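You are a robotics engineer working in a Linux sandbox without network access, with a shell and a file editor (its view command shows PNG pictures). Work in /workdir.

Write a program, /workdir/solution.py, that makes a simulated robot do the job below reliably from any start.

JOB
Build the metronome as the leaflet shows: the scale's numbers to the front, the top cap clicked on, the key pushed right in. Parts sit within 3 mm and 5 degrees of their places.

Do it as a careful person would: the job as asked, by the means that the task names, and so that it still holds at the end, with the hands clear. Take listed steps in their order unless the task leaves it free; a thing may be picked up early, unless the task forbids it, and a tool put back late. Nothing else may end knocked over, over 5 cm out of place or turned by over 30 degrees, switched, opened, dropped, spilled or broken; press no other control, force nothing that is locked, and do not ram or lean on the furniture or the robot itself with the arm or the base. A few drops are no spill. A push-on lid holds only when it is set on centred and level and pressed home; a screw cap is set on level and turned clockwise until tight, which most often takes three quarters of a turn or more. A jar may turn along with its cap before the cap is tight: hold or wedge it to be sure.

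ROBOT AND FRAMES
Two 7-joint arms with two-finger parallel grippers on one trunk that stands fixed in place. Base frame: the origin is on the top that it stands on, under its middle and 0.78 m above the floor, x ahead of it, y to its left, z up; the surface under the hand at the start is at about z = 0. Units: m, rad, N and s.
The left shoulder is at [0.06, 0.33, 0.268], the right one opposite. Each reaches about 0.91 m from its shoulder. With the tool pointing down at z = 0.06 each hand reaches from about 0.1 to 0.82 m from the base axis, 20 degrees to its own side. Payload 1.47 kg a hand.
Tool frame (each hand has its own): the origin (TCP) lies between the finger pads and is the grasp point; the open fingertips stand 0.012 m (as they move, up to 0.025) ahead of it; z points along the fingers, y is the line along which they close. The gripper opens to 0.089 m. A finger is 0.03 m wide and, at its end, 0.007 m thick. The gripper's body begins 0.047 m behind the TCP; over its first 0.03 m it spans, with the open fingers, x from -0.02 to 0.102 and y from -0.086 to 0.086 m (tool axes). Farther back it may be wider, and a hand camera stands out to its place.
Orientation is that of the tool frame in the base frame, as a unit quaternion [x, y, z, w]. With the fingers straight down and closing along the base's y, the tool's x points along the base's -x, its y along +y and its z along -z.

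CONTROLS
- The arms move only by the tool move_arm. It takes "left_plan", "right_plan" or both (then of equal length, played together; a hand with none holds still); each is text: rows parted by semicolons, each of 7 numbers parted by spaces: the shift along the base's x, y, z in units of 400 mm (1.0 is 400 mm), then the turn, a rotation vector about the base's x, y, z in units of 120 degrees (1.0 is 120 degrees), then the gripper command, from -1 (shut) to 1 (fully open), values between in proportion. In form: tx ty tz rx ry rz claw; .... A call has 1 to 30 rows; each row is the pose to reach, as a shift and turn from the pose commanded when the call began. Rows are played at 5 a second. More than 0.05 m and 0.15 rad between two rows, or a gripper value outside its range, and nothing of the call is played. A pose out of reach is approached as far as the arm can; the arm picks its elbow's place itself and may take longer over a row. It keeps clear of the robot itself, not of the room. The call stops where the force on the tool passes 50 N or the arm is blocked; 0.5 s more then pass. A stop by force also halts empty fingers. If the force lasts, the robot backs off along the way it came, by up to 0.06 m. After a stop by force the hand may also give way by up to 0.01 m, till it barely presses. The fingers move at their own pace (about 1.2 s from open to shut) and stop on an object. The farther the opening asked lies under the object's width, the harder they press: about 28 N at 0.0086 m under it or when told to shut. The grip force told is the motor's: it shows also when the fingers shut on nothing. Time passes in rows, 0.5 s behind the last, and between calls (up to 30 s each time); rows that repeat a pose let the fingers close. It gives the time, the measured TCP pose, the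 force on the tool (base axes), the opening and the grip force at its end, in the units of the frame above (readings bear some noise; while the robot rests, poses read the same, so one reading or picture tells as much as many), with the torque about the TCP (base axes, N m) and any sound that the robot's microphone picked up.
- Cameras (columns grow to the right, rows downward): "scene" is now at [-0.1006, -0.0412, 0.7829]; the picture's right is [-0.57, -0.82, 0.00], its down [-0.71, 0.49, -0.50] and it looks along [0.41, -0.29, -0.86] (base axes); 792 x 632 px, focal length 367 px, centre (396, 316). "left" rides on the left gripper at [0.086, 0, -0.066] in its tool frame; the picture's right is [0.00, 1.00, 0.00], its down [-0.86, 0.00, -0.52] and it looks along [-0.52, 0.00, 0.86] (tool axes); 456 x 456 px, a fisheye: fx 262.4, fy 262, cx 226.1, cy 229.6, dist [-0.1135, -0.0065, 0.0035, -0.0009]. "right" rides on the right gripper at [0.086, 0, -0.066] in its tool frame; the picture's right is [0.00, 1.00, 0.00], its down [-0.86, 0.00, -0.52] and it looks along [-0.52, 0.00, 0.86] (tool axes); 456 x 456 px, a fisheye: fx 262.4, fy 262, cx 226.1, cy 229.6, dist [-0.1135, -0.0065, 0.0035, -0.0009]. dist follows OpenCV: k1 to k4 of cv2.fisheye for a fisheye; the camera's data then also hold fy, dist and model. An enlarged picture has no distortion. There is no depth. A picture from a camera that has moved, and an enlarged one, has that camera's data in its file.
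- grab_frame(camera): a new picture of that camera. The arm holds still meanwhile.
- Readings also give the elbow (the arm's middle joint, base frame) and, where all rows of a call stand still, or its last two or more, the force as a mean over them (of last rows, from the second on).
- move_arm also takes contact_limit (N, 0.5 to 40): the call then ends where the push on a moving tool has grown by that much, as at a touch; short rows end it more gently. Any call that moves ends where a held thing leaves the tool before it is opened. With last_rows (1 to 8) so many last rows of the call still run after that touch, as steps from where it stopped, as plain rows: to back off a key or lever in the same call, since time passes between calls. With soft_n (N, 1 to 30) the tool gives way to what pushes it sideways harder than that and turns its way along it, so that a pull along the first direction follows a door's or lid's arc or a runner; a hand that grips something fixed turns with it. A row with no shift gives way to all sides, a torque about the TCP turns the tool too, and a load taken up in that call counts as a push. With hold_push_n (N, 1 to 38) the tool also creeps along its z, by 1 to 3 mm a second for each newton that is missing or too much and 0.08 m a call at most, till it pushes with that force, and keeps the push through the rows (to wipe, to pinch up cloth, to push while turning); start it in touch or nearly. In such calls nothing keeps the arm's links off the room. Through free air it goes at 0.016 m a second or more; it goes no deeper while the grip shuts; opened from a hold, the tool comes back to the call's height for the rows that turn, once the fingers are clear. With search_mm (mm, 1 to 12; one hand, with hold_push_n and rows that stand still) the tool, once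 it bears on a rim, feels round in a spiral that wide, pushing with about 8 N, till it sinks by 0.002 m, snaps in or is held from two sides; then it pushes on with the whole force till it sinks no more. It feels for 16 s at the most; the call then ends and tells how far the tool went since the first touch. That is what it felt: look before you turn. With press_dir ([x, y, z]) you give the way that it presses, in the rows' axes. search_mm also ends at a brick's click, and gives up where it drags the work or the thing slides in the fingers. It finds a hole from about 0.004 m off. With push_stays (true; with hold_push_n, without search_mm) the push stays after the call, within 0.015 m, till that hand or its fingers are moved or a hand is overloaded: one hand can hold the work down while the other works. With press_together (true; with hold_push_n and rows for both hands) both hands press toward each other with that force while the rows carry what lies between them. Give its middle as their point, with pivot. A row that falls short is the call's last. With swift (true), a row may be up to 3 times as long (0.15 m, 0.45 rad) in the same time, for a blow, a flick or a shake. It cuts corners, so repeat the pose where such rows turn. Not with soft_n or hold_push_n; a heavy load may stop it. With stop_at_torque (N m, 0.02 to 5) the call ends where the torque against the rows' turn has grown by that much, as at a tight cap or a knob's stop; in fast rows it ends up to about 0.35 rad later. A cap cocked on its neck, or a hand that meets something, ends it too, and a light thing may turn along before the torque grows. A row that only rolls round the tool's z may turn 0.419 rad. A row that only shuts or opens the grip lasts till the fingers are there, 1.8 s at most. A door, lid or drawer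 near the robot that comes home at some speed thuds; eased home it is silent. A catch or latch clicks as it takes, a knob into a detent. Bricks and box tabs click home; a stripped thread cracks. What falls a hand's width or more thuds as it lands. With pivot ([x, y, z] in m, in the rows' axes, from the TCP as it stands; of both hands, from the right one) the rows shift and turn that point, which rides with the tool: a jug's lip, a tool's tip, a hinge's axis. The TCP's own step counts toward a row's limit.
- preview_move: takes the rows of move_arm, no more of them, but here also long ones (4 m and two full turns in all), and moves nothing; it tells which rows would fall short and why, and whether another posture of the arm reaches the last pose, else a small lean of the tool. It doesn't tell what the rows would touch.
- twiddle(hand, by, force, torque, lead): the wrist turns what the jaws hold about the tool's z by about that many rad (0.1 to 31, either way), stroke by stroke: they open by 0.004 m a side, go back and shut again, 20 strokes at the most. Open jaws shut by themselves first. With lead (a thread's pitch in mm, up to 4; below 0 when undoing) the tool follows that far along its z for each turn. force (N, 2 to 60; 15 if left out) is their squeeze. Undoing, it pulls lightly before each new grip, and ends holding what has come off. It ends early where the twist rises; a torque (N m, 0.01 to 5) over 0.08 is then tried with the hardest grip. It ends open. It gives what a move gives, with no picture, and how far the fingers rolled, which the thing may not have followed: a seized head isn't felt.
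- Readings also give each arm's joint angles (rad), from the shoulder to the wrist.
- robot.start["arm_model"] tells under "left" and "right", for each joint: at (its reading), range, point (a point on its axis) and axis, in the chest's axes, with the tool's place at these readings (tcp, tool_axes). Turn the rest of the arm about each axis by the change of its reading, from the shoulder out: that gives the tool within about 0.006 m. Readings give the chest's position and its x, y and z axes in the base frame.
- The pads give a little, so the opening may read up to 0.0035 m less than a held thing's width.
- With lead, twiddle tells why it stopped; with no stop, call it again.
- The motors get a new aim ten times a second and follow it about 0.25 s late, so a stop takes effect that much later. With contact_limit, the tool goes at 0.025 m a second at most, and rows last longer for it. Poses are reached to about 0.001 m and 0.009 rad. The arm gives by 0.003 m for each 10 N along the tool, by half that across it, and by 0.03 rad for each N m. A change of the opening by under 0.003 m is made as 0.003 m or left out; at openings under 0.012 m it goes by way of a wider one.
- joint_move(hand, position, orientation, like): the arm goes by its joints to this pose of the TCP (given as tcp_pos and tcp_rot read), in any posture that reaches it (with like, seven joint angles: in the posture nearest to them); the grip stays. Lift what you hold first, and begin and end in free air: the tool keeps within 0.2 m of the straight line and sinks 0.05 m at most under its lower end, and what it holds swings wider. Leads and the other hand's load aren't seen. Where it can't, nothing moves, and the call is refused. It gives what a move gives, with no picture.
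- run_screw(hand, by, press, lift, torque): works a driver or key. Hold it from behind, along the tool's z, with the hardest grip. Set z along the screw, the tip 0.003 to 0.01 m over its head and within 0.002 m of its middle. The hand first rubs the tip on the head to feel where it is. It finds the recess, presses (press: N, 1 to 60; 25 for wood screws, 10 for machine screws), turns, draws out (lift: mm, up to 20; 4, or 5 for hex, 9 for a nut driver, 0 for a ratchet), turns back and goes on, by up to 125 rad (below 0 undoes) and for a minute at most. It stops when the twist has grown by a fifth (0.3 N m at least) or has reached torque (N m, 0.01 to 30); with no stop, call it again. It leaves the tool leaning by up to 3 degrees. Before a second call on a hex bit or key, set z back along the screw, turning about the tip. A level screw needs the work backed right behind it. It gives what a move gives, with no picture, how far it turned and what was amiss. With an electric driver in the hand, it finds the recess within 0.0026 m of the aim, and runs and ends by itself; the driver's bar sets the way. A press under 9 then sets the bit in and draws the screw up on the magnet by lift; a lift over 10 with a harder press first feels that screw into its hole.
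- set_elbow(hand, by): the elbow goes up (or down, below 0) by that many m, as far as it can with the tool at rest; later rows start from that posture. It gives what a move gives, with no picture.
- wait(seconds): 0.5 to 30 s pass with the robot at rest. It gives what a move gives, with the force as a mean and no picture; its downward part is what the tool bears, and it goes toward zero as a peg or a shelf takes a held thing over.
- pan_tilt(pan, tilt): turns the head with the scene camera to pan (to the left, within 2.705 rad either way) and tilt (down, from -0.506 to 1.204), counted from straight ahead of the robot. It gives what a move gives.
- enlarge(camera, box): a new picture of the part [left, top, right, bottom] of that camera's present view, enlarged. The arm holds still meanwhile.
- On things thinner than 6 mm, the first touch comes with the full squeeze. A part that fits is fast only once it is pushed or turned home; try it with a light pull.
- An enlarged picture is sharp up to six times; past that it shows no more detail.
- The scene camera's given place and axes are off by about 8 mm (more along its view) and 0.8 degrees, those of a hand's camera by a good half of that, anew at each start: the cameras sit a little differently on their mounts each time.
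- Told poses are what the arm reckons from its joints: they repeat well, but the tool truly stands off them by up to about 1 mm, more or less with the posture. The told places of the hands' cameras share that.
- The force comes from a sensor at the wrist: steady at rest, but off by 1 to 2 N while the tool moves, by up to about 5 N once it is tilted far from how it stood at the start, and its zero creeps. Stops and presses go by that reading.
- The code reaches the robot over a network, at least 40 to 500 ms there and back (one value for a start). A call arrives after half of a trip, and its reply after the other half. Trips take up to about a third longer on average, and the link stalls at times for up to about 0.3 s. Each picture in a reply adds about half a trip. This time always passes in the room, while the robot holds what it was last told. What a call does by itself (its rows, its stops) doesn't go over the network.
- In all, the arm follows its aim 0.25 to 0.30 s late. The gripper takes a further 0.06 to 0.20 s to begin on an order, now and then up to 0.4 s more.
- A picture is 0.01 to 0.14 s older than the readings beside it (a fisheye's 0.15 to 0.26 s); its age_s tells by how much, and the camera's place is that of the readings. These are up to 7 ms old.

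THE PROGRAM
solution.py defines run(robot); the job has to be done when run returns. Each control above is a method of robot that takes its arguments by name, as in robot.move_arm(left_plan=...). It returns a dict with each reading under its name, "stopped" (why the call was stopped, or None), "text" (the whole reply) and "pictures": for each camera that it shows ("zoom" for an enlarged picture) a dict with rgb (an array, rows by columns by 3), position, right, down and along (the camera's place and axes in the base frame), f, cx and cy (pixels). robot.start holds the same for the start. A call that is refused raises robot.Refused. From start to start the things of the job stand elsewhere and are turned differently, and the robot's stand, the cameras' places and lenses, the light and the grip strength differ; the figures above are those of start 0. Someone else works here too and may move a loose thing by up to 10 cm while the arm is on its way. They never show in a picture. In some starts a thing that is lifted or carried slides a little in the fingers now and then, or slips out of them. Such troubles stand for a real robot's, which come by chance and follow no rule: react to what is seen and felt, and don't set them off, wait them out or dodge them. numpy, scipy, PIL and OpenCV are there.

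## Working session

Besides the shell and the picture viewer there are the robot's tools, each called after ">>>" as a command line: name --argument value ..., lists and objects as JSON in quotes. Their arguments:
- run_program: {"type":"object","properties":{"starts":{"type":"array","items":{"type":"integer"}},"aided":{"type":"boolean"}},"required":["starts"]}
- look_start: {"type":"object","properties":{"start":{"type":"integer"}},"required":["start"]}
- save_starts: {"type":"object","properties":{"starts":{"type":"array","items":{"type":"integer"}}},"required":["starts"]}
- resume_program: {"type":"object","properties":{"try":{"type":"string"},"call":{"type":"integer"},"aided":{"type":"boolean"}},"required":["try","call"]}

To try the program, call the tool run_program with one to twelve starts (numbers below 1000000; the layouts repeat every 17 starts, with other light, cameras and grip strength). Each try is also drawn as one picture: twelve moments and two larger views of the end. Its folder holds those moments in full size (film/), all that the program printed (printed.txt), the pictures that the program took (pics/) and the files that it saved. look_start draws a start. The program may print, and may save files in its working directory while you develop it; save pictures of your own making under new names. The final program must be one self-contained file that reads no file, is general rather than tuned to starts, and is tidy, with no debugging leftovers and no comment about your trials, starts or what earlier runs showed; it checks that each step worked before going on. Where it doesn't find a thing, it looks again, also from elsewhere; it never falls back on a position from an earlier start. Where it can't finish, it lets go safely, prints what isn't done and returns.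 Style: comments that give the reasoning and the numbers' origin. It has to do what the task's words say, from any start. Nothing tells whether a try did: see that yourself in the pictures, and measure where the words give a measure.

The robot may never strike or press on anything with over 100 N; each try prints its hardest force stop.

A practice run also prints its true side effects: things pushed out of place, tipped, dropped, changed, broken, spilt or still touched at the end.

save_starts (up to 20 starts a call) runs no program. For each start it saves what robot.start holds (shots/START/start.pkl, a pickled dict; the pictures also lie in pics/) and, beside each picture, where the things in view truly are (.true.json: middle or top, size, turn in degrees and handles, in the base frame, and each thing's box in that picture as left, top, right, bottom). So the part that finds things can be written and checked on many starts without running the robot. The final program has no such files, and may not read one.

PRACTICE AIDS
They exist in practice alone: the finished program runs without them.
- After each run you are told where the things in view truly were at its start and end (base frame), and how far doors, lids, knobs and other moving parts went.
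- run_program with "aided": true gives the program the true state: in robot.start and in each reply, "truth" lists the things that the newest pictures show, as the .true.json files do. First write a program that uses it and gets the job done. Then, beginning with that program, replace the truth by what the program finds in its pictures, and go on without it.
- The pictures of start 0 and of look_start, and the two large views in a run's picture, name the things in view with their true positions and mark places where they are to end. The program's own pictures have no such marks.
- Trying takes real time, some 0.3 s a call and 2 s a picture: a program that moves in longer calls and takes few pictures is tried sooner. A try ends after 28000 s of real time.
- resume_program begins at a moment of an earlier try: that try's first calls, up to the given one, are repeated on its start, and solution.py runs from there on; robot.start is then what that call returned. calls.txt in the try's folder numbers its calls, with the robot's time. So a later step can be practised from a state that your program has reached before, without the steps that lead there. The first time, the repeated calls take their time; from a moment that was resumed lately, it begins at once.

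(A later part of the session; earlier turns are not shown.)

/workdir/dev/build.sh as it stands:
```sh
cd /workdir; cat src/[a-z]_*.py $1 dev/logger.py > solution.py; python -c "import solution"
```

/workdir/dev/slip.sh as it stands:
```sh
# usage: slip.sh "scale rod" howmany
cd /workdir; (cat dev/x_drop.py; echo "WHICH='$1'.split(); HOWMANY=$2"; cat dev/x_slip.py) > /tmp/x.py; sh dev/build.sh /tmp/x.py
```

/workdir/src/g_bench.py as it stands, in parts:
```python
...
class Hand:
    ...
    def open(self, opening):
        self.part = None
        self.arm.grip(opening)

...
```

```bash
cd /workdir && cat src/g_bench.py
```

```text
# --------------------------------------------------------------------- bench

CLEAR = 10 * MM         # kept from all things on the way: rows cut corners by a few mm
TIGHT = 2 * MM          # the least room that the hand is lowered into: twice its error
MOST_LEAN = 66 * DEG    # of the hand: any further, and its cable socket would touch the mat


class Bench:
    """What stands where: for keeping the hand clear and telling what hides what."""

    def __init__(self, robot):
        self.shoulder = np.add(robot.start["chest position"],
                               robot.start["arm_model"]["right"]["point"][0])
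        # The arm keeps its hand 80 mm from the axes of the arms' columns and of the head's post.
        self.trunk, (x, y, z) = Shape().barrel((0, 0, 0), (0, 0, 800), 80), self.shoulder / MM
        for side in (y, -y):
            self.trunk.barrel((x, side, 0), (x, side, z + 50), 80)
        self.kit = make_kit()
        self.fittings, self.surroundings = fittings_shape(), surroundings_shape()
        self.board = None

    def __getitem__(self, name):
        return next(part for part in self.kit if part.name == name)

    def loose(self):
        return [part for part in self.kit if not part.fitted]

    def put(self, part, pose):
        """Gives the part a new pose. What is fitted on it goes along."""
        for other in self.kit:
            if other.base is part and other.fitted and part.pose is not None:
                self.put(other, pose @ inv(part.pose) @ other.pose)
        part.pose = pose

    def in_holder(self, part, pose):
        """Whether the part is in its holder at this pose, either way up."""
        return (part.holder is not None and np.sin(tilt_of(pose)) < 10 * DEG
                and norm(apply(self.board @ part.holder - pose, part.middle)) < 8 * MM)

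    def things(self, *without):
        return [(self.fittings, self.board)] + [(part.shape, part.pose) for part in self.kit
                                                if part.pose is not None and part not in without]

    def gap(self, points, enough, *without):
        """How far the points are from the nearest thing, up to enough."""
        for shape, pose in [(self.surroundings, self.board), (self.trunk, np.eye(4)), *self.things(*without)]:
            enough = shape.gap(apply(inv(pose), points), enough)
        return enough

    def rest_yaw(self, tool):
        """The yaw at which the wrist is unwound there: the camera faces away from the shoulder."""
        outward = place_of(tool) - self.shoulder
        return 0.8 * np.arctan2(outward[1], outward[0])

    def winding(self, tool):
        """How far the wrist is wound. Wound far to the right, the elbow swings toward the head."""
        return wrap(yaw_of(tool) - self.rest_yaw(tool), middle=20 * DEG)

    def spare_reach(self, tool):
        """By how much the arm could fold further at this pose.

        The wrist joint lies 0.247 m behind the TCP and 0.076 m aside, toward the
        shoulder. The elbow's stop keeps it 0.134 m from there.
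        """
        shoulder = apply(inv(tool), self.shoulder)
        return np.hypot(norm(shoulder[:2]) - 0.076, shoulder[2] + 0.247) - 0.134

    def height(self, points):
        """How far the lowest of the points is over the board or, beside it, the table."""
        over_board = (np.abs(apply(inv(self.board), points)[:, :2]) < np.add(BOARD_HALF, TIGHT)).all(axis=1)
        return (points[:, 2] - BOARD_TOP * over_board).min()

    def floor(self, point):
        """The height of the table, the mat or the plinth under the point."""
        on_plinth = np.abs(apply(inv(self["plinth"].pose), point)[:2]).max() < PLINTH_HALF
        return point[2] - self.height(point[None]) + PLINTH_TOP * on_plinth

    def gaps(self, part, pose):
        """How far the part would be from the mat, from the holders, from the plinth and from each other part."""
        points = apply(pose, part.shape.points())
        return [self.height(points)] + [shape.gap(apply(inv(there), points), CLEAR)
                                        for shape, there in self.things(part)]

    def bears(self, part, pose):
        """Whether the part could rest at this pose: it touches something, and is not sunk in what is solid."""
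        gaps = self.gaps(part, pose)
        return self.in_holder(part, pose) or min(gaps) < 4 * MM and min(gaps[:3]) > -3 * MM

    def landing(self, part, pose):
        """Where the part would come down, were it let go at this pose."""
        while min(self.gaps(part, pose)) > MM:
            pose = shift(z=-2 * MM) @ pose
        return pose

    def room_for(self, part, grip, pose):
        """The open hand's clearance at the part, were it there, and on its way up."""
        tool = pose @ grip.pose
        if np.pi - tilt_of(tool) > MOST_LEAN or min(
                self.spare_reach(shift(z=rise) @ tool) for rise in (0, 0.05, 0.1)) < 8 * MM:
            return 0.0
        skin = apply(tool, hand_skin(grip.opening)) + (0, 0, 4.5 * MM * grip.low)
        # The mat's height is known better than the things' places, so room over it counts double.
        gap = min(2 * self.height(skin) - TIGHT, CLEAR)
        # A leaning hand must not end up under the lamp.
        for rise in (0, 0.015, 0.03, 0.05) + (0.12, 0.2) * grip.makeshift:
            if gap > TIGHT:
                gap = self.gap(skin + (0, 0, rise), gap, part)
        return gap

    def takes(self, part, pose, grips):
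        """Yields the ways to take the part at pose: their worth, the grip and the twin pose."""
        for grip in grips:
            for twin in part.twins:
                room = self.room_for(part, grip, pose @ twin)
                if room > TIGHT:
                    # Room counts most, then a sure grip, then an unwound wrist.
                    ends = [pose @ twin] + [part.goal(roll=-grip.roll)] * (not grip.makeshift)
                    wound = sum(self.winding(end @ grip.pose) ** 2 for end in ends)
                    # On a fallen part both fingers should reach down alike, with the wrist well up.
                    _, uneven, down = np.abs((pose @ twin @ grip.pose)[2, :3])
                    awkward = (10 * uneven + 2 * max(0.7 - down, 0)) * grip.makeshift
                    yield min(room, 6 * MM) / MM - grip.rank - wound / 6 - awkward, grip, pose @ twin

    def free_places(self, part, rests):
        """Poses on the mat where the part could lie well apart, the nearest first."""
        places = [self.board @ shift(x, y) for x in (-0.04, -0.01, 0.02) for y in np.arange(-0.3, 0.31, 0.04)]
        for place in sorted(places, key=lambda place: norm(place_of(place) - apply(part.pose, part.middle))):
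            for pose in [place @ spin @ rest for rest in rests for spin in spins(12)]:
                on_board = np.abs(apply(inv(self.board) @ pose, part.shape.corners)[:, :2]) < BOARD_HALF
                if on_board.all() and self.gap(apply(pose, part.shape.points()), 2 * CLEAR, part) > 1.5 * CLEAR:
                    yield pose

    def tipped(self, part, grip, place):
        """The pose in which the part is let go at the place.

        Where the hand would lean by over 45 degrees, a squat part is set on its edge
        and drops the rest of the way: they all right themselves from 50 degrees.
        """
        fingers = (place @ grip.pose)[:3, 2]
        excess = np.arccos(np.clip(-fingers[2], -1, 1)) - 45 * DEG
        if part.holder is not None or tilt_of(place) > DEG or excess < DEG:
            return place
        spin = turn(*unit(np.cross(fingers, (0, 0, -1))) * min(excess, 50 * DEG)) @ moved_to(place, (0, 0, 0))
        return shift(*apply(place, part.middle * (1, 1, 0))) @ part.resting(spin)

    def plan(self, part):
        """The part's next move: the grip, its twin pose, and the place to take it to (None: its seat).

        The search goes backward from the seat: first to places where it stands
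        upright, then to places where it lies, and can be taken for those. It
        returns None if the fingers can't get round the part.
        """
        seated = part.at_seat()
        leads = {grip: None for grip in part.grips if not grip.makeshift and self.room_for(
            part, grip, part.goal(roll=part.next_roll() if seated else -grip.roll)) > TIGHT}
        takes = [take[1:] for take in sorted(self.takes(part, part.pose, leads if seated else part.grips),
                                             key=lambda take: -take[0])]
        for grip, pose in takes:
            if grip in leads and (not seated or norm(turn_of(inv(part.goal()) @ pose)) < 12 * DEG):
                return grip, pose, None
        upright = ([self.board @ part.holder @ spin for spin in spins(max(len(part.twins), 2))]
                   if part.holder_shape else self.free_places(part, part.rests[:1]))
        rests = [rest @ spin for rest in part.rests for spin in spins(2 if part.name == "scale" else 1)]
        lying = [self.free_places(part, rests) for _ in range(2)]
        for places in [upright, *lying] if takes and not seated else ():
            onward = list(leads)
            for place in places:
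                if any(worth + grip.rank * (grip.makeshift or grip.low) > 4
                       for worth, grip, _ in self.takes(part, place, onward)):
                    for grip in set(part.grips) - set(leads):
                        if self.room_for(part, grip, self.tipped(part, grip, place)) > 2 * TIGHT:
                            leads[grip] = self.tipped(part, grip, place)
                if any(grip in leads for grip, _ in takes[:3]) and not part.holder_shape:
                    break
            for grip, pose in takes:
                if grip in leads:
                    return grip, pose, leads[grip]
        return None

    def plan_rake(self, part):
        """How the shut fingertips can push a low part to where it has more room: their pose, and the shift."""
        skin, floor = hand_skin(0), max(part.corners()[:, 2].min(), BOARD_TOP) + MM
        half = part.length * max(0.5 - 0.01 / part.size, 0)
        pushes = [(spot, spin[:3, 0] * far) for spin in spins(8) for far in (0.03, 0.06)
                  for spot in apply(part.pose, part.middle + np.linspace(-half, half, 5))
                  if abs(apply(inv(self.board), spot + spin[:3, 0] * far)[0]) < 0.06
                  and part.corners()[:, 2].max() < 0.07 and not part.at_seat()]
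        pushes.sort(key=lambda push: -self.gap(sum(push) + ((0, 0, 0), (0, 0, 0.06)), 0.06, part))

        def free(tool, *without):
            return all(self.spare_reach(pose) > 8 * MM and self.gap(apply(pose, skin), CLEAR, *without) > TIGHT
                       for pose in (shift(z=rise) @ tool for rise in (1.2 * MM, 0.02, 0.04, 0.15)))

        for spot, way in pushes[:40]:
            for lean in (0, -25, 25):
                for back in np.outer((0.013, 0.02, 0.03, 0.045), unit(way)):
                    tips = np.r_[(spot - back)[:2], floor] / MM
                    for grip in grips_at(tips, 0, (0, 90, -90, 45, -45, 135, 180), (lean,), (15 * np.sign(lean),)):
                        if free(grip.pose) and all(free(shift(*step) @ grip.pose, part)
                                                   for step in np.linspace(back + way, 0, 8)):
                            return grip.pose, back + way
        part.tries += 3         # a new look seldom changes that
        raise Trouble("the hand can't get at the %s" % part.name)


class Hand:
    """The working hand: goes round things, and keeps track of what it holds."""

    def __init__(self, robot, bench):
        self.arm, self.bench = Arm(robot, "right"), bench
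        self.part = None        # the part in the fingers
        self.grip = None        # the grip on it
        self.width = None       # the opening on it
        self.source = None      # where it was taken
        self.taken = None       # its pose in the tool's frame as it was taken
        self.hold = None        # and as it was last seen
        self.caution = {}       # once it has met something on its way, it goes under a force limit

    def route(self, goal, room=CLEAR):
        """Rows that lead round or over things to goal with that much room, no higher than they must."""
        bench, start = self.bench, self.arm.aim
        swing = bench.rest_yaw(goal) + bench.winding(goal) - self.arm.wound_yaw()
        if self.part:
            skin = np.vstack([hand_skin(self.width), apply(self.hold, self.part.shape.points())])
        else:
            skin = np.vstack([hand_skin(self.arm.opening), hand_skin(self.arm.asked)])

        def gap(pose):
            points = apply(pose, skin)
            return bench.gap(points, min(CLEAR, bench.height(points)), self.part)

        ends, known = [(end[:2, 3], gap(end)) for end in (start, goal)], {}

        def clear(pose):
            """Close to an end of the way, it may be as tight as it is there."""
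            least = min(there + norm(pose[:2, 3] - place) / 4 for place, there in ends)
            return bench.spare_reach(pose) > 2 * MM and gap(pose) > min(least, room) - 1.5 * MM

        def passable(first, last, by):
            key = (first.tobytes(), last.tobytes())
            if key not in known:
                poses = rows_between(first, last, 0.012, by)
                known[key] = all(map(clear, poses[::-5] + poses))
            return known[key]

        plumb = [hand_pose((0, 0, 0), yaw_of(end)) for end in (start, goal)]

        def legs(stop, out, back):
            first, last = at_height(start, out), at_height(goal, back)
            if stop is None:
                return [(start, first, 0), (first, last, swing), (last, goal, 0)]
            top = max(out, back)
            corners = [start, first] + [moved_to(end, (*stop, height)) for end, height in (
                (start, out), (start, top), (plumb[0], top), (plumb[1], top), (goal, top), (goal, back))]
            corners += [last, goal]
            return list(zip(corners, corners[1:], (0, 0, 0, 0, swing, 0, 0, 0, 0)))

        def cost(way):
            """Height counts double: a part that slips should not fall far."""
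            return len(way) * 0.007 + sum(norm((a - b)[:3, 3] * (1, 1, 2)) for a, b, _ in way)

        # The wrist turns on the way or, where there is no room for that, at a stop.
        stops = [None, start[:2, 3], goal[:2, 3]] + [
            apply(bench.board, (x, y, 0))[:2] for x, end in ((-0.03, 0.3), (0.03, 0.15))
            for y in np.arange(-end, end + 0.01, 0.1)]
        heights = [end[2, 3] + rise for end in (start, goal)
                   for rise in (0, 0.015, 0.03, 0.06, 0.1, 0.15, 0.22, 0.3)]
        for way in sorted((legs(stop, out, back) for stop in stops
                           for out in heights for back in heights), key=cost):
            if all(passable(*leg) for leg in way[-1:] + way):
                return [pose for first, last, by in way if by or not np.allclose(first, last)
                        for pose in rows_between(first, last, 2.5 * room, by) + [last]]
        if room == CLEAR:       # shorter rows cut corners less, and so get by with less room
            return self.route(goal, CLEAR / 2)
        raise Trouble("there is no clear way for the hand")

    def play(self, poses, **options):
        """Plays rows; returns whether they all ran. Raises if the part is lost."""
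        stopped = self.arm.play(poses, **options)
        note("stop", stopped) if stopped else None
        if self.part:
            self.part.pose = self.arm.pose @ self.hold
            if "left the tool" in (stopped or "") or self.arm.opening < self.width / 2:
                part, self.part = self.part, None
                part.last_held, part.pose = part.pose, None
                raise Trouble("the %s slipped out of the fingers" % part.name)
        return not stopped

    def travel(self, goal):
        self.arm.trim()
        rows = self.route(goal) + [goal]
        while rows:
            # From right over the shoulder, the elbow may swing on toward the lamp, ahead and to the left.
            ahead, left, _ = self.arm.elbow - self.bench.shoulder
            if ahead > 0.04 and left > 0.04:
                self.arm.raise_elbow()
            count = 5 if ahead > -0.03 and left > -0.1 else len(rows)
            if not self.play(rows[:count], **self.caution):
                if self.arm.reply["stopped"]:
                    self.caution = {"contact_limit": 10}
                raise Trouble("the arm was stopped on its way")
            rows = rows[count:]
        note("aim", inv(self.arm.aim) @ self.arm.pose) if norm(place_of(self.arm.aim) - place_of(self.arm.pose)) > 1.5 * MM else None

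    def slide(self, goal, step=0.012, rest=0, **options):
        """Goes straight to goal; returns whether it got there."""
        return self.play(rows_between(self.arm.aim, goal, step) + [goal] * rest, **options)

    def slide_by(self, way, step=0.012, rest=0, **options):
        return self.slide(shift(*way) @ self.arm.aim, step, rest, **options)

    def close_on(self, part, grip):
        self.arm.grip(0.0)
        part.dead_ends = []
        # The pads give by up to 3.5 mm.
        if not max(grip.width - 4 * MM, grip.width / 3) < self.arm.opening < grip.width + 3 * MM:
            part.doubts += 2
            raise Trouble("the fingers shut to %.1f mm on the %s" % (self.arm.opening / MM, part.name))
        self.part, self.grip, self.width, self.source = part, grip, self.arm.opening, part.pose
        self.taken = self.hold = inv(self.arm.pose) @ part.pose

    def open(self, opening):
        self.part = None
        self.arm.grip(opening)

    def draw_off(self):
        """Opens the empty fingers a little and rises to where they can open fully."""
        self.open(max(self.arm.opening + 0.006, 0.02))
        skin = apply(self.arm.aim, hand_skin(FULL_OPENING))
        rise = max(np.arange(0.03, 0.13, 0.015), key=lambda rise: self.bench.gap(skin + (0, 0, rise), CLEAR))
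        self.slide_by((0, 0, rise), 0.005, contact_limit=8)


class Helper:
    """The left hand: it watches from the side, and keeps the loose plinth from sliding away from the key."""

    # Rolled by 35 degrees, its camera sees the plinth, the hand clears the case,
    # and the shut fingers meet the plinth's side with an edge.
    ROLLED = turn(x=-35 * DEG) @ hand_pose((0, 0, 0), np.pi)

    def __init__(self, robot):
        self.arm, self.trail, self.touching = Arm(robot, "left"), [], False
        self.way = self.free = None

    def park(self):
        """Out of the right arm's way, passing in front of the lamp.

        The hand may start close by the lamp's shade, 0.39 m ahead, or even partly
        under it. So it first feels its way out on the level. If it is behind the
        shade, the arm passes on the shade's left, and that is where it goes first.
        """
        x, y, z = place_of(self.arm.aim)
        y += 0.16 * (x > 0.42)
        for place in ((x, y, z), (0.24, y, z)):
            if self.arm.move(moved_to(self.arm.aim, place), 0.005, contact_limit=4):
                raise Trouble("the left hand met something on its way")
        self.arm.set_opening(0)
        for place in ((0.24, y, 0.46), (0.26, 0.26, 0.48)):
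            if self.arm.move(moved_to(self.arm.aim, place)):
                raise Trouble("the left arm was stopped on its way")

    def watch(self, board):
        self.arm.move(board @ shift(0, 0.52, 0.44) @ self.ROLLED, rest=4)
        note("watch", self.arm.joints, np.array(self.arm.reply["left_elbow"]) / MM)

    def set_against(self, plinth):
        near = plinth @ shift(0, 0.078, 0.008) @ self.ROLLED @ shift(z=-finger_reach(0))
        for pose in (moved_to(self.arm.aim, (0.23, 0.1, 0.3)), shift(-0.05, 0.03, 0.1) @ near, near):
            self.trail.append(self.arm.aim)
            if self.arm.move(pose, 0.025, rest=2):
                raise Trouble("the left arm was stopped on its way")
        self.trail.append(near)
        self.way, self.free = -plinth[:3, 1], self.arm.force
        if not self.arm.move(shift(*0.02 * self.way) @ near, 0.7 * MM, contact_limit=2.5):
            raise Trouble("the left hand found no plinth")
        self.touching = True

    def push_back(self, push, reply):
        """Takes up two thirds of the key's push; the plinth's friction on the mat holds the rest."""
        if self.touching:
            self.arm.read(reply)
            missing = 0.67 * push - (self.free - self.arm.force) @ self.way
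            if abs(missing) > 1.5:
                self.arm.move(shift(*0.3 * MM * missing * self.way) @ self.arm.aim)
            note("back", push, missing, (self.free - self.arm.force) @ self.way, self.arm.pose[1, 3] / MM)

    def withdraw(self):
        self.touching = False
        while self.trail:
            self.arm.move(self.trail.pop(), 0.025, rest=1)
```

```bash
cd /workdir && cat src/b_arm.py && cat dev/x_drop.py dev/x_slip.py dev/n.sh && cat dev/final.py && cat dev/end.py
```

```text
# ----------------------------------------------------------------------- arm

FULL_OPENING = 0.089
ROW_SHIFT, ROW_TURN = 0.4, 120 * DEG        # the units of a row


def finger_reach(opening):
    """How far the fingertips stand ahead of the TCP at this opening.

    The fingers swing on 55 mm links, which stand straight at an opening of
    18 mm: that gives the stated 12 mm when open and 25 mm at the most.
    """
    return np.sqrt(0.055 ** 2 - (opening / 2 - 0.009) ** 2) - 0.030


def rows_between(start, goal, step=0.035, swing=0.0):
    """Evenly spaced poses up to goal. swing tells about how far the yaw changes."""
    swing = wrap(yaw_of(goal) - yaw_of(start), middle=swing)
    tip = turn_of(inv(turn(z=swing) @ start) @ goal)
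    way = place_of(goal) - place_of(start)
    # A row may turn by 0.15 rad at the most.
    count = int(np.ceil(max(norm(way) / step, (abs(swing) + norm(tip)) / 0.14, 1)))
    return [moved_to(turn(z=swing * share) @ start @ turn(*tip * share),
                     place_of(start) + way * share)
            for share in np.arange(1, count + 1) / count]


class Arm:
    """One arm: turns absolute poses into rows and keeps the last readings."""

    def __init__(self, robot, side):
        self.robot, self.side = robot, side
        self.model = robot.start["arm_model"][side]
        self.heard = ""
        self.read(robot.start)
        self.aim = self.pose
        self.asked = FULL_OPENING

    def read(self, reply):
        self.reply = reply
        self.heard += reply.get("heard") or ""
        self.pose = shift(*reply[self.side + "_tcp_pos"])
        self.pose[:3, :3] = Rotation.from_quat(reply[self.side + "_tcp_rot"]).as_matrix()
        self.force = np.array(reply[self.side + "_force"])
        self.opening = reply[self.side + "_opening"]
        self.joints = np.array(reply[self.side + "_joint angles"])
        self.elbow = np.array(reply[self.side + "_elbow"])

    def wound_yaw(self):
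        """The hand's yaw, counted on past a half turn as the wrist is wound.

        With the last joint at zero the camera faces away from the shoulder.
        """
        outward = place_of(self.pose) - self.model["point"][0]
        middle = np.arctan2(outward[1], outward[0]) + self.model["axis"][6][2] * self.joints[6]
        return wrap(yaw_of(self.aim), middle=middle)

    def play(self, poses, **options):
        """Plays the poses as rows. Returns why they stopped, or None."""
        poses = list(poses)
        while poses:
            rows, last = [], None
            while poses and len(rows) < 30:
                spin = turn_of(poses[0] @ inv(self.aim))
                if norm(spin) > 2.9:        # a rotation vector flips at a half turn
                    break
                last = poses.pop(0)
                step = place_of(last) - place_of(self.aim)
                row = [*step / ROW_SHIFT, *spin / ROW_TURN, 2 * self.asked / FULL_OPENING - 1]
                rows.append(" ".join("%.6f" % number for number in row))
            try:
                self.read(self.robot.move_arm(**{self.side + "_plan": "; ".join(rows)}, **options))
            except self.robot.Refused as refusal:
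                return "refused: %s" % refusal
            # Well past the stated accuracy and the arm's give under the present force.
            slack = 5 * MM + 0.6 * MM * norm(self.force)
            short = ("out of reach" in self.reply["text"]
                     or norm(place_of(last) - place_of(self.pose)) > slack)
            if "lies on the row's line" in (self.reply["stopped"] or ""):
                way = unit(place_of(last) - place_of(self.aim))
                self.aim = shift(*way * (way @ (place_of(self.pose) - place_of(last)))) @ last
                return self.reply["stopped"]
            if self.reply["stopped"] or short:
                self.aim = self.pose
                return self.reply["stopped"] or "fell short"
            self.aim = last
        return None

    def move(self, goal, step=0.035, rest=0, **options):
        """Goes straight to goal and stays there for rest rows."""
        return self.play(rows_between(self.aim, goal, step) + [goal] * rest, **options)

    def trim(self):
        """In free air, takes the aim half way to the measured pose.

        Rows count from the robot's own aim, which a stop changes by an untold mm or two.
        """
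        off = inv(self.aim) @ self.pose
        self.aim = self.aim @ nudge(np.r_[place_of(off), turn_of(off)] / 2)

    def raise_elbow(self):
        with suppress(self.robot.Refused):      # it may be as high as it goes
            self.read(self.robot.set_elbow(hand=self.side, by=0.2))
        note("elbow", self.elbow / MM, self.joints)

    def set_opening(self, opening):
        """Sets the opening that the next rows ask for."""
        self.asked = min(opening, FULL_OPENING)

    def grip(self, opening):
        self.set_opening(opening)
        return self.play([self.aim] * 3)

# ---- practice only: opens the fingers on the way, to stand for a slip
_play=Arm.play; DROP={'left':None}
def _dropplay(s,poses,**o):
    poses=list(poses)
    if s.side=='right' and DROP['left'] is not None and not o:
        at=s.aim
        for i,p in enumerate(poses):
            DROP['left']-=norm(place_of(p)-place_of(at)); at=p
            if DROP['left']<0:
                DROP['left']=None; _play(s,poses[:i+1]); w=s.opening; note('DROP',s.pose)
                s.asked=w+0.006; _play(s,(poses[i+1:]+poses[-1:]*2)[:2]); _play(s,[shift(z=0.03)@s.aim,shift(z=0.06)@s.aim][:2*(w>0.01)]+[])
                s.asked=0; _play(s,[s.aim]*3); return 'the held thing left the tool'
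    return _play(s,poses,**o)
Arm.play=_dropplay
_rng=np.random.default_rng(); _close=Hand.close_on
_todo=list(_rng.choice(WHICH,HOWMANY,replace=False))
def _cl(s,part,grip):
    _close(s,part,grip); DROP['left']=None
    if part.name in _todo:
        _todo.remove(part.name); DROP['left']=_rng.uniform(0.035,{'scale':0.15,'key':0.17,'rod':0.22,'movement':0.15}.get(part.name,0.3))
Hand.close_on=_cl
# usage: n.sh run [from-pattern]
sed -n "/${2:-.}/,\$p" /workdir/runs/$1/notes.txt | grep -v 'force on the tool changed' | cut -c1-220
"""Strips the development notes from src/ and writes the final solution.py."""
import glob, re, ast, builtins
text = "".join(open(p).read() for p in sorted(glob.glob('/workdir/src/[a-z]_*.py')))
lines = [l for l in text.split("\n") if not re.match(r"\s*(note\(|profile\b)", l)]
text = "\n".join(lines)
assert "note(" not in text and "profile" not in text
open('/workdir/solution.py', 'w').write(text)
tree = ast.parse(text)
# unused module names, functions, attributes and locals
names = [n.id for n in ast.walk(tree) if isinstance(n, ast.Name) and isinstance(n.ctx, ast.Load)]
attrs = [n.attr for n in ast.walk(tree) if isinstance(n, ast.Attribute) and isinstance(n.ctx, ast.Load)]
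for n in ast.walk(tree):
    if isinstance(n, (ast.FunctionDef, ast.ClassDef)) and n.name not in names + attrs and not n.name.startswith('__') and n.name != 'run':
        print('unused def', n.name)
    if isinstance(n, ast.Attribute) and isinstance(n.ctx, ast.Store) and n.attr not in attrs:
        print('unused attr', n.attr, n.lineno)
    if isinstance(n, (ast.Import, ast.ImportFrom)):
        for a in n.names:
            if (a.asname or a.name) not in names: print('unused import', a.name)
    if isinstance(n, ast.FunctionDef):
        loads = {m.id for m in ast.walk(n) if isinstance(m, ast.Name) and isinstance(m.ctx, ast.Load)}
        for m in ast.walk(n):
            if isinstance(m, ast.Name) and isinstance(m.ctx, ast.Store) and m.id not in loads and m.id != '_':
                print('unused local', n.name, m.id, m.lineno)
        for a in n.args.args:
            if a.arg not in loads and a.arg != 'self': print('unused arg', n.name, a.arg)
for n in tree.body:
    if isinstance(n, ast.Assign):
        for m in ast.walk(n):
            if isinstance(m, ast.Name) and isinstance(m.ctx, ast.Store) and m.id not in names: print('unused global', m.id)
print(len(lines), 'lines; longest', max(map(len, lines)), '; over 120:', sum(len(l) > 120 for l in lines))
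# usage: end.py run-glob...  last true offsets in the plinth's frame (mm)
import sys,pickle,glob,numpy as np
N={'clockwork movement':(-2,0,44),'tempo scale':(-4,0,127),'pendulum rod':(-20,0,115.5),'sliding weight':(-20,0,135),'pyramid case':(0,0,116),'top cap':(-13,0,219),'winding key':(-4,-43,46.5)}
for g in sys.argv[1:]:
  for r in sorted(glob.glob(f'/workdir/runs/{g}/log.pkl')):
    T={t['name']:t for c in pickle.load(open(r,'rb')) for t in c[2].get('truth',[])}
    if 'metronome plinth' not in T: continue
    P=T['metronome plinth']; a=-np.radians(P['yaw']+90); R=np.array([[np.cos(a),-np.sin(a),0],[np.sin(a),np.cos(a),0],[0,0,1]])
    print(r.split('/')[-2],' '.join('%s(%.1f,%.1f)'%(n.split()[1][:3],*(R@(np.array(T[n]['centre'])-[*P['centre'][:2],0])*1000-s)[:2]) for n,s in N.items()))
```

```bash
cd /workdir && sh dev/slip.sh "key" 1 && wc -l solution.py && ls runs | tail -20
```

```text
2222 solution.py
047_start1005
047_start1006
047_start1007
047_start1008
047_start1009
047_start1010
047_start1011
048_start1001
048_start1004
048_start1010
048_start1012
048_start1013
048_start1014
048_start1015
048_start1016
049_start1001
049_start1010
049_start1023
049_start1031
049_start1048
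```

>>> run_program --starts '[1031,1048,1001,1023,1010,1004]' --aided true

```text
start 1031: the program ran to its end; ended at 1092 s after 492 calls; force stops 0; side effects: none; picture: runs/050_start1031/film.png
truly, at the start (base frame, m): clockwork movement middle [0.22, -0.135, 0.028], turned -82.0 degrees; tempo scale middle [0.309, -0.125, 0.083], turned -90.0 degrees; pendulum rod middle [0.302, -0.053, 0.086], turned -90.0 degrees; sliding weight middle [0.231, -0.041, 0.016], turned 40.0 degrees; pyramid case middle [0.264, -0.396, 0.1], turned -177.0 degrees; winding key middle [0.211, -0.551, 0.022], turned -90.0 degrees; top cap middle [0.31, -0.546, 0.022], turned 47.0 degrees; mug middle [0.588, -0.069, 0.588], turned -95.0 degrees; desk calculator seven button middle [0.557, -0.214, 0.561], slid to -0.0 (shut 0.0, open 0.003); desk calculator eight button middle [0.582, -0.211, 0.561], slid to -0.0 (shut 0.0, open 0.003); desk calculator four button middle [0.56, -0.24, 0.561], slid to -0.0 (shut 0.0, open 0.003); rechargeable battery middle [0.599, 0.193, 0.547], turned -113.0 degrees; desk calculator middle [0.598, -0.227, 0.549], turned 7.0 degrees; desk calculator five button middle [0.586, -0.237, 0.561], slid to -0.0 (shut 0.0, open 0.003); desk calculator nine button middle [0.608, -0.208, 0.561], slid to -0.0 (shut 0.0, open 0.003); desk calculator one button middle [0.563, -0.266, 0.561], slid to -0.0 (shut 0.0, open 0.003)
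truly, at the end (base frame, m): clockwork movement middle [0.258, -0.258, 0.044], turned -92.0 degrees; tempo scale middle [0.255, -0.259, 0.127], turned -92.0 degrees; pendulum rod middle [0.239, -0.26, 0.115], turned -104.0 degrees; sliding weight middle [0.239, -0.261, 0.135], turned -7.0 degrees; pyramid case middle [0.258, -0.26, 0.116], turned -90.0 degrees; winding key middle [0.255, -0.302, 0.047], turned -90.0 degrees; top cap middle [0.246, -0.26, 0.219], turned 90.0 degrees; ultrasonic cleaner lid middle [0.497, -0.61, 0.124], turned to -0.0 degrees (shut 0.0, open 100.0); ultrasonic cleaner start button middle [0.407, -0.67, 0.048], slid to -0.0 (shut 0.0, open 0.003); rechargeable battery middle [0.599, 0.193, 0.547], turned -113.0 degrees; ultrasonic cleaner middle [0.478, -0.61, 0.06], turned -90.0 degrees; leaflet middle [0.45, -0.26, 0.154], turned -90.0 degrees; metronome plinth middle [0.26, -0.259, 0.023], turned -90.0 degrees; project board middle [0.259, -0.26, 0.019], turned -90.0 degrees; battery tester middle [0.591, 0.108, 0.563], turned -1.0 degrees; silver bangle middle [0.28, -0.77, 0.006], turned 0.0 degrees
truly, parts that move: desk calculator seven button slides from 0 (shut) to 3 (open) mm: -0 at the start, -0 to -0 on the way, -0 at the end; desk calculator eight button slides from 0 (shut) to 3 (open) mm: -0 at the start, -0 to -0 on the way, -0 at the end; desk calculator four button slides from 0 (shut) to 3 (open) mm: -0 at the start, -0 to -0 on the way, -0 at the end; desk calculator five button slides from 0 (shut) to 3 (open) mm: -0 at the start, -0 to -0 on the way, -0 at the end; desk calculator nine button slides from 0 (shut) to 3 (open) mm: -0 at the start, -0 to -0 on the way, -0 at the end; desk calculator one button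 slides from 0 (shut) to 3 (open) mm: -0 at the start, -0 to -0 on the way, -0 at the end; ultrasonic cleaner start button slides from 0 (shut) to 3 (open) mm: -0 at the start, -0 to -0 on the way, -0 at the end; ultrasonic cleaner lid turns from 0 (shut) to 100 (open) degrees: -0 at the start, -0 to -0 on the way, -0 at the end
Trying again: the key slipped out of the fingers.
The metronome is built.

start 1048: the program ran to its end; ended at 638 s after 337 calls; force stops 0; side effects: none; picture: runs/050_start1048/film.png
truly, at the start (base frame, m): clockwork movement middle [0.22, -0.135, 0.028], turned -82.0 degrees; tempo scale middle [0.309, -0.125, 0.083], turned -90.0 degrees; pendulum rod middle [0.302, -0.053, 0.086], turned -90.0 degrees; sliding weight middle [0.231, -0.041, 0.016], turned 40.0 degrees; pyramid case middle [0.264, -0.396, 0.1], turned -177.0 degrees; winding key middle [0.211, -0.551, 0.022], turned -90.0 degrees; top cap middle [0.31, -0.546, 0.022], turned 47.0 degrees; mug middle [0.588, -0.069, 0.588], turned -95.0 degrees; desk calculator middle [0.598, -0.227, 0.549], turned 7.0 degrees; silver bangle middle [0.28, -0.77, 0.006], turned 0.0 degrees; bench lamp middle [0.501, 0.06, 0.228], turned -90.0 degrees; leaflet middle [0.45, -0.26, 0.154], turned -90.0 degrees
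truly, at the end (base frame, m): clockwork movement middle [0.258, -0.259, 0.044], turned -92.0 degrees; tempo scale middle [0.256, -0.259, 0.127], turned -91.0 degrees; pendulum rod middle [0.24, -0.261, 0.115], turned -106.0 degrees; sliding weight middle [0.239, -0.261, 0.135], turned -6.0 degrees; pyramid case middle [0.259, -0.261, 0.116], turned -90.0 degrees; winding key middle [0.255, -0.303, 0.047], turned -91.0 degrees; top cap middle [0.246, -0.261, 0.219], turned 90.0 degrees; ultrasonic cleaner lid middle [0.497, -0.61, 0.124], turned to -0.0 degrees (shut 0.0, open 100.0); ultrasonic cleaner start button middle [0.407, -0.67, 0.048], slid to -0.0 (shut 0.0, open 0.003); ultrasonic cleaner middle [0.478, -0.61, 0.06], turned -90.0 degrees; leaflet middle [0.45, -0.26, 0.154], turned -90.0 degrees; metronome plinth middle [0.26, -0.26, 0.023], turned -90.0 degrees; battery tester contact spring middle [0.569, 0.08, 0.574], slid to -0.0 (shut 0.0, open 0.002); project board middle [0.259, -0.26, 0.019], turned -90.0 degrees; battery tester middle [0.591, 0.108, 0.563], turned -1.0 degrees; silver bangle middle [0.28, -0.77, 0.006], turned 0.0 degrees
truly, parts that move: ultrasonic cleaner start button slides from 0 (shut) to 3 (open) mm: -0 at the start, -0 to -0 on the way, -0 at the end; ultrasonic cleaner lid turns from 0 (shut) to 100 (open) degrees: -0 at the start, -0 to -0 on the way, -0 at the end; sewing machine presser foot lever slides from 0 (shut) to 16 (open) mm: 0 at the start, 0 to 0 on the way, 0 at the end; bench lamp switch slides from 0 (shut) to 2 (open) mm: -0 at the start, -0 to -0 on the way, -0 at the end; battery tester contact spring slides from 0 (shut) to 2 (open) mm: -0 at the start, -0 to -0 on the way, -0 at the end
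Trying again: the key slipped out of the fingers.
Trying again: the arm was stopped on its way.
The metronome is built.

start 1001: the program ran to its end; ended at 949 s after 414 calls; force stops 0; side effects: none; picture: runs/050_start1001/film.png
truly, at the start (base frame, m): clockwork movement middle [0.258, -0.047, 0.028], turned -159.0 degrees; tempo scale middle [0.309, -0.175, 0.083], turned -90.0 degrees; pendulum rod middle [0.302, -0.103, 0.086], turned -90.0 degrees; sliding weight middle [0.264, -0.199, 0.016], turned -72.0 degrees; pyramid case middle [0.265, -0.463, 0.1], turned 80.0 degrees; winding key middle [0.212, -0.601, 0.022], turned -90.0 degrees; top cap middle [0.297, -0.595, 0.022], turned -90.0 degrees; mug middle [0.588, -0.119, 0.588], turned -95.0 degrees; desk calculator middle [0.588, -0.275, 0.549], turned 11.0 degrees; silver bangle middle [0.28, -0.82, 0.006], turned 0.0 degrees; bench lamp middle [0.501, 0.01, 0.228], turned -90.0 degrees; ultrasonic cleaner start button middle [0.407, -0.72, 0.048], slid to -0.0 (shut 0.0, open 0.003); running medal middle [0.36, -0.83, 0.003], turned 0.0 degrees; leaflet middle [0.45, -0.31, 0.154], turned -90.0 degrees
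truly, at the end (base frame, m): clockwork movement middle [0.258, -0.308, 0.044], turned -91.0 degrees; tempo scale middle [0.256, -0.308, 0.127], turned -91.0 degrees; pendulum rod middle [0.24, -0.31, 0.115], turned -106.0 degrees; sliding weight middle [0.24, -0.31, 0.135], turned -105.0 degrees; pyramid case middle [0.259, -0.308, 0.116], turned -90.0 degrees; winding key middle [0.255, -0.352, 0.047], turned -90.0 degrees; top cap middle [0.246, -0.309, 0.219], turned -91.0 degrees; ultrasonic cleaner lid middle [0.497, -0.66, 0.124], turned to -0.0 degrees (shut 0.0, open 100.0); ultrasonic cleaner start button middle [0.407, -0.72, 0.048], slid to -0.0 (shut 0.0, open 0.003); ultrasonic cleaner middle [0.478, -0.66, 0.06], turned -90.0 degrees; leaflet middle [0.45, -0.31, 0.154], turned -90.0 degrees; metronome plinth middle [0.26, -0.309, 0.023], turned -90.0 degrees; project board middle [0.259, -0.309, 0.019], turned -90.0 degrees; battery tester middle [0.585, 0.037, 0.563], turned 5.0 degrees; silver bangle middle [0.28, -0.82, 0.006], turned 0.0 degrees; battery tester contact spring middle [0.566, 0.007, 0.574], slid to -0.0 (shut 0.0, open 0.002)
truly, parts that move: ultrasonic cleaner start button slides from 0 (shut) to 3 (open) mm: -0 at the start, -0 to -0 on the way, -0 at the end; ultrasonic cleaner lid turns from 0 (shut) to 100 (open) degrees: -0 at the start, -0 to -0 on the way, -0 at the end; bench lamp switch slides from 0 (shut) to 2 (open) mm: -0 at the start, -0 to -0 on the way, -0 at the end; battery tester contact spring slides from 0 (shut) to 2 (open) mm: -0 at the start, -0 to -0 on the way, -0 at the end
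Trying again: the movement is not where it was.
Trying again: the key slipped out of the fingers.
The metronome is built.

start 1023: the program ran to its end; ended at 850 s after 406 calls; force stops 0; side effects: none; picture: runs/050_start1023/film.png
truly, at the start (base frame, m): clockwork movement middle [0.269, -0.115, 0.028], turned -158.0 degrees; tempo scale middle [0.309, -0.275, 0.083], turned -90.0 degrees; pendulum rod middle [0.302, -0.203, 0.086], turned -90.0 degrees; sliding weight middle [0.211, -0.181, 0.016], turned -33.0 degrees; pyramid case middle [0.252, -0.557, 0.1], turned -114.0 degrees; winding key middle [0.211, -0.701, 0.022], turned -90.0 degrees; top cap middle [0.297, -0.695, 0.022], turned -90.0 degrees; cell phone middle [0.588, -0.05, 0.545], turned -90.0 degrees; battery tester middle [0.591, -0.026, 0.563], turned -8.0 degrees; mug middle [0.588, -0.219, 0.588], turned -95.0 degrees; silver bangle middle [0.28, -0.92, 0.006], turned 0.0 degrees; bench lamp middle [0.501, -0.09, 0.228], turned -90.0 degrees; desk calculator seven button middle [0.545, -0.354, 0.561], slid to -0.0 (shut 0.0, open 0.003); ultrasonic cleaner start button middle [0.407, -0.82, 0.048], slid to -0.0 (shut 0.0, open 0.003); desk calculator eight button middle [0.571, -0.352, 0.561], slid to -0.0 (shut 0.0, open 0.003); desk calculator four button middle [0.546, -0.38, 0.561], slid to -0.0 (shut 0.0, open 0.003)
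truly, at the end (base frame, m): clockwork movement middle [0.257, -0.408, 0.044], turned -92.0 degrees; tempo scale middle [0.255, -0.408, 0.127], turned -92.0 degrees; pendulum rod middle [0.239, -0.41, 0.115], turned -106.0 degrees; sliding weight middle [0.239, -0.41, 0.135], turned 65.0 degrees; pyramid case middle [0.258, -0.409, 0.116], turned -90.0 degrees; winding key middle [0.254, -0.452, 0.046], turned -92.0 degrees; top cap middle [0.245, -0.409, 0.219], turned -90.0 degrees; ultrasonic cleaner lid middle [0.497, -0.76, 0.124], turned to -0.0 degrees (shut 0.0, open 100.0); ultrasonic cleaner start button middle [0.407, -0.82, 0.048], slid to -0.0 (shut 0.0, open 0.003); ultrasonic cleaner middle [0.478, -0.76, 0.06], turned -90.0 degrees; leaflet middle [0.45, -0.41, 0.154], turned -90.0 degrees; metronome plinth middle [0.259, -0.409, 0.023], turned -90.0 degrees; battery tester middle [0.591, -0.026, 0.563], turned -8.0 degrees; cell phone middle [0.588, -0.05, 0.545], turned -90.0 degrees; project board middle [0.259, -0.41, 0.019], turned -90.0 degrees; silver bangle middle [0.28, -0.92, 0.006], turned 0.0 degrees
truly, parts that move: desk calculator seven button slides from 0 (shut) to 3 (open) mm: -0 at the start, -0 to -0 on the way, -0 at the end; ultrasonic cleaner start button slides from 0 (shut) to 3 (open) mm: -0 at the start, -0 to -0 on the way, -0 at the end; desk calculator eight button slides from 0 (shut) to 3 (open) mm: -0 at the start, -0 to -0 on the way, -0 at the end; desk calculator four button slides from 0 (shut) to 3 (open) mm: -0 at the start, -0 to -0 on the way, -0 at the end; ultrasonic cleaner lid turns from 0 (shut) to 100 (open) degrees: -0 at the start, -0 to -0 on the way, -0 at the end; desk calculator one button slides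 from 0 (shut) to 3 (open) mm: -0 at the start, -0 to -0 on the way, -0 at the end; desk calculator clear button slides from 0 (shut) to 3 (open) mm: -0 at the start, -0 to -0 on the way, -0 at the end; desk calculator five button slides from 0 (shut) to 3 (open) mm: -0 at the start, -0 to -0 on the way, -0 at the end
Trying again: the key slipped out of the fingers.
The metronome is built.

start 1010: the program ran to its end; ended at 1831 s after 674 calls; force stops 0; side effects: none; picture: runs/050_start1010/film.png
truly, at the start (base frame, m): clockwork movement middle [0.22, -0.185, 0.028], turned -82.0 degrees; tempo scale middle [0.309, -0.175, 0.083], turned -90.0 degrees; pendulum rod middle [0.302, -0.103, 0.086], turned -90.0 degrees; sliding weight middle [0.312, -0.214, 0.016], turned -173.0 degrees; pyramid case middle [0.216, -0.479, 0.1], turned 80.0 degrees; winding key middle [0.211, -0.601, 0.022], turned -90.0 degrees; top cap middle [0.296, -0.595, 0.022], turned -90.0 degrees; mug middle [0.588, -0.119, 0.588], turned -95.0 degrees; desk calculator seven button middle [0.546, -0.265, 0.561], slid to -0.0 (shut 0.0, open 0.003); desk calculator eight button middle [0.572, -0.26, 0.561], slid to -0.0 (shut 0.0, open 0.003); desk calculator four button middle [0.551, -0.29, 0.561], slid to -0.0 (shut 0.0, open 0.003); desk calculator nine button middle [0.597, -0.255, 0.561], slid to -0.0 (shut 0.0, open 0.003); desk calculator middle [0.588, -0.275, 0.549], turned 11.0 degrees; desk calculator five button middle [0.577, -0.285, 0.561], slid to -0.0 (shut 0.0, open 0.003); silver bangle middle [0.28, -0.82, 0.006], turned 0.0 degrees; desk calculator one button middle [0.556, -0.316, 0.561], slid to -0.0 (shut 0.0, open 0.003)
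truly, at the end (base frame, m): clockwork movement middle [0.258, -0.309, 0.044], turned -92.0 degrees; tempo scale middle [0.255, -0.309, 0.127], turned -92.0 degrees; pendulum rod middle [0.24, -0.31, 0.115], turned -108.0 degrees; sliding weight middle [0.24, -0.311, 0.135], turned 75.0 degrees; pyramid case middle [0.26, -0.311, 0.116], turned -90.0 degrees; winding key middle [0.254, -0.353, 0.047], turned -92.0 degrees; top cap middle [0.247, -0.311, 0.219], turned -90.0 degrees; ultrasonic cleaner lid middle [0.497, -0.66, 0.124], turned to -0.0 degrees (shut 0.0, open 100.0); ultrasonic cleaner start button middle [0.407, -0.72, 0.048], slid to -0.0 (shut 0.0, open 0.003); ultrasonic cleaner middle [0.478, -0.66, 0.06], turned -90.0 degrees; leaflet middle [0.45, -0.31, 0.154], turned -90.0 degrees; metronome plinth middle [0.26, -0.31, 0.023], turned -90.0 degrees; project board middle [0.259, -0.31, 0.019], turned -90.0 degrees; cell phone middle [0.589, 0.025, 0.545], turned -80.0 degrees; silver bangle middle [0.28, -0.82, 0.006], turned 0.0 degrees; running medal middle [0.36, -0.83, 0.003], turned 0.0 degrees
truly, parts that move: desk calculator seven button slides from 0 (shut) to 3 (open) mm: -0 at the start, -0 to -0 on the way, -0 at the end; desk calculator eight button slides from 0 (shut) to 3 (open) mm: -0 at the start, -0 to -0 on the way, -0 at the end; desk calculator four button slides from 0 (shut) to 3 (open) mm: -0 at the start, -0 to -0 on the way, -0 at the end; desk calculator nine button slides from 0 (shut) to 3 (open) mm: -0 at the start, -0 to -0 on the way, -0 at the end; desk calculator five button slides from 0 (shut) to 3 (open) mm: -0 at the start, -0 to -0 on the way, -0 at the end; desk calculator one button slides from 0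 (shut) to 3 (open) mm: -0 at the start, -0 to -0 on the way, -0 at the end; ultrasonic cleaner start button slides from 0 (shut) to 3 (open) mm: -0 at the start, -0 to -0 on the way, -0 at the end; ultrasonic cleaner lid turns from 0 (shut) to 100 (open) degrees: -0 at the start, -0 to -0 on the way, -0 at the end
Trying again: the weight is not where it was.
Trying again: the hand can't get at the weight.
Trying again: the key slipped out of the fingers.
Trying again: the hand can't get at the key.
The metronome is built.

start 1004: the program ran to its end; ended at 789 s after 360 calls; force stops 0; side effects: none; picture: runs/050_start1004/film.png
truly, at the start (base frame, m): clockwork movement middle [0.219, -0.02, 0.028], turned -85.0 degrees; tempo scale middle [0.309, -0.175, 0.083], turned -90.0 degrees; pendulum rod middle [0.302, -0.103, 0.086], turned -90.0 degrees; sliding weight middle [0.214, -0.165, 0.016], turned 12.0 degrees; pyramid case middle [0.196, -0.472, 0.1], turned 40.0 degrees; winding key middle [0.211, -0.601, 0.022], turned -90.0 degrees; top cap middle [0.296, -0.595, 0.022], turned -90.0 degrees; mug middle [0.588, -0.119, 0.588], turned -95.0 degrees; desk calculator middle [0.594, -0.287, 0.549], turned 3.0 degrees; bench lamp middle [0.501, 0.01, 0.228], turned -90.0 degrees; silver bangle middle [0.28, -0.82, 0.006], turned 0.0 degrees; leaflet middle [0.45, -0.31, 0.154], turned -90.0 degrees
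truly, at the end (base frame, m): clockwork movement middle [0.258, -0.309, 0.044], turned -92.0 degrees; tempo scale middle [0.256, -0.308, 0.127], turned -92.0 degrees; pendulum rod middle [0.239, -0.31, 0.115], turned -104.0 degrees; sliding weight middle [0.239, -0.312, 0.135], turned -22.0 degrees; pyramid case middle [0.259, -0.31, 0.116], turned -89.0 degrees; winding key middle [0.254, -0.353, 0.047], turned -91.0 degrees; top cap middle [0.246, -0.31, 0.219], turned -90.0 degrees; ultrasonic cleaner lid middle [0.497, -0.66, 0.124], turned to -0.0 degrees (shut 0.0, open 100.0); ultrasonic cleaner start button middle [0.407, -0.72, 0.048], slid to -0.0 (shut 0.0, open 0.003); ultrasonic cleaner middle [0.478, -0.66, 0.06], turned -90.0 degrees; leaflet middle [0.45, -0.31, 0.154], turned -90.0 degrees; metronome plinth middle [0.26, -0.31, 0.023], turned -90.0 degrees; project board middle [0.259, -0.31, 0.019], turned -90.0 degrees; silver bangle middle [0.28, -0.82, 0.006], turned 0.0 degrees; running medal middle [0.36, -0.83, 0.003], turned 0.0 degrees; pencil cup middle [0.6, -0.52, 0.048], turned 0.0 degrees
truly, parts that move: ultrasonic cleaner start button slides from 0 (shut) to 3 (open) mm: -0 at the start, -0 to -0 on the way, -0 at the end; ultrasonic cleaner lid turns from 0 (shut) to 100 (open) degrees: -0 at the start, -0 to -0 on the way, -0 at the end; bench lamp switch slides from 0 (shut) to 2 (open) mm: -0 at the start, -0 to -0 on the way, -0 at the end
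Trying again: the key slipped out of the fingers.
The metronome is built.
```

```bash
cd /workdir && python dev/end.py '050*'; python - <<'E'
import pickle,glob
for r in sorted(glob.glob('runs/050*/log.pkl')):
    T={t['name']:t for c in pickle.load(open(r,'rb')) for t in c[2].get('truth',[])}
    print(r, {k:v for k,v in T['winding key'].items() if k in('yaw','tilt','size','centre')})
E
for s in 1031 1048 1001 1023 1010 1004; do echo $s; grep -n -i 'elbow\|TROUBLE\|rolled\|== key' runs/050_start$s/notes.txt | cut -c1-200; done; sh dev/n.sh 050_start1048 | grep -B6 -A3 'arm was stopped'
```

```text
050_start1001 mov(-0.0,1.0) sca(-0.0,1.0) rod(-0.0,-1.0) wei(-0.0,-1.0) cas(-1.0,1.0) cap(-1.0,0.0) key(-1.0,0.0)
050_start1004 mov(-0.0,1.0) sca(-0.0,2.0) rod(-1.0,0.0) wei(-1.0,-2.0) cas(-1.0,0.0) cap(-1.0,0.0) key(-2.0,0.0)
050_start1010 mov(-0.0,1.0) sca(-1.0,1.0) rod(-0.0,0.0) wei(-0.0,-1.0) cas(0.0,-1.0) cap(-0.0,-1.0) key(-2.0,0.0)
050_start1023 mov(-0.0,1.0) sca(-0.0,1.0) rod(-0.0,-1.0) wei(-0.0,-1.0) cas(-1.0,0.0) cap(-1.0,0.0) key(-1.0,-0.0)
050_start1031 mov(-0.0,1.0) sca(-1.0,0.0) rod(-1.0,-1.0) wei(-1.0,-2.0) cas(-2.0,-1.0) cap(-1.0,-1.0) key(-1.0,0.0)
050_start1048 mov(-0.0,1.0) sca(-0.0,1.0) rod(-0.0,-1.0) wei(-1.0,-1.0) cas(-1.0,-1.0) cap(-1.0,-1.0) key(-1.0,0.0)
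runs/050_start1001/log.pkl {'centre': [0.255, -0.352, 0.047], 'size': [0.072, 0.005, 0.024], 'yaw': -90.0, 'tilt': 0}
runs/050_start1004/log.pkl {'centre': [0.254, -0.353, 0.047], 'size': [0.072, 0.005, 0.024], 'yaw': -91.0, 'tilt': 1}
runs/050_start1010/log.pkl {'centre': [0.254, -0.353, 0.047], 'size': [0.072, 0.005, 0.024], 'yaw': -92.0, 'tilt': 1}
runs/050_start1023/log.pkl {'centre': [0.254, -0.452, 0.046], 'size': [0.072, 0.005, 0.024], 'yaw': -92.0, 'tilt': 2}
runs/050_start1031/log.pkl {'centre': [0.255, -0.302, 0.047], 'size': [0.072, 0.005, 0.024], 'yaw': -90.0, 'tilt': 179}
runs/050_start1048/log.pkl {'centre': [0.255, -0.303, 0.047], 'size': [0.072, 0.005, 0.024], 'yaw': -91.0, 'tilt': 1}
1031
115:227 == key 0 False False
121:242 TROUBLE the key slipped out of the fingers
135:276 == key 13 False [20.0 -219.0 2.5 -0.0 -90.0 0.0]
158:381 == key 2 False False
185:430 rolled -55.00 [-1.4 -3.3 0.7]
190:441 == key 1 True False
205:475 rolled 0.00 [-0.5 -2.3 -1.7]
1048
118:250 == key 0 False False
122:257 TROUBLE the key slipped out of the fingers
125:263 TROUBLE the arm was stopped on its way
132:273 == key 0 False False
1001
26:33 TROUBLE the movement is not where it was
135:255 == key 0 False False
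141:270 TROUBLE the key slipped out of the fingers
154:300 == key 2 False False
181:346 rolled -55.00 [2.6 -4.4 -0.8]
186:358 == key 0 True False
204:397 rolled 0.00 [3.4 0.5 -0.1]
1023
126:252 == key 0 False False
133:267 TROUBLE the key slipped out of the fingers
146:297 == key 2 False False
171:342 rolled -55.00 [0.1 -2.9 0.1]
176:353 == key 0 True False
193:389 rolled 0.00 [1.4 -0.9 3.3]
1010
74:144 TROUBLE the weight is not where it was
104:203 TROUBLE the hand can't get at the weight
154:307 == key 0 False False
160:322 TROUBLE the key slipped out of the fingers
174:370 elbow [53.9 -232.1 549.0] [-1.4 -0.5 0.3 2.7 0.3 1.2 0.6]
180:423 TROUBLE the hand can't get at the key
199:511 == key 9 False [-10.0 -259.0 8.4 -10.0 0.0 0.0]
221:610 == key 0 False False
1004
121:252 == key 0 False False
128:267 TROUBLE the key slipped out of the fingers
142:297 == key 0 False False
252 see key [2.0 -1.3 0.0 0.2 -1.7 0.3] 0.60
255 see key [-0.1 -0.3 -0.0 -0.1 -1.1 1.0] 0.52
257 stop stopped in row 12 (right hand): the held thing left the tool; the commanded pose is now the measured one
257 TROUBLE the key slipped out of the fingers
260 DROP [213.3 -578.3 146.1 -116.1 -90.3 -45.2]
263 stop the held thing left the tool
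263 TROUBLE the arm was stopped on its way
268 likely plinth [-0.1 0.6 0.0 0.2 0.1 0.2] 0.40
268 likely key [-4.1 -38.3 39.0 -0.0 0.0 0.1] 0.16
268 likely key [-48.2 -290.6 14.0 0.0 1.6 0.7] 0.60
```

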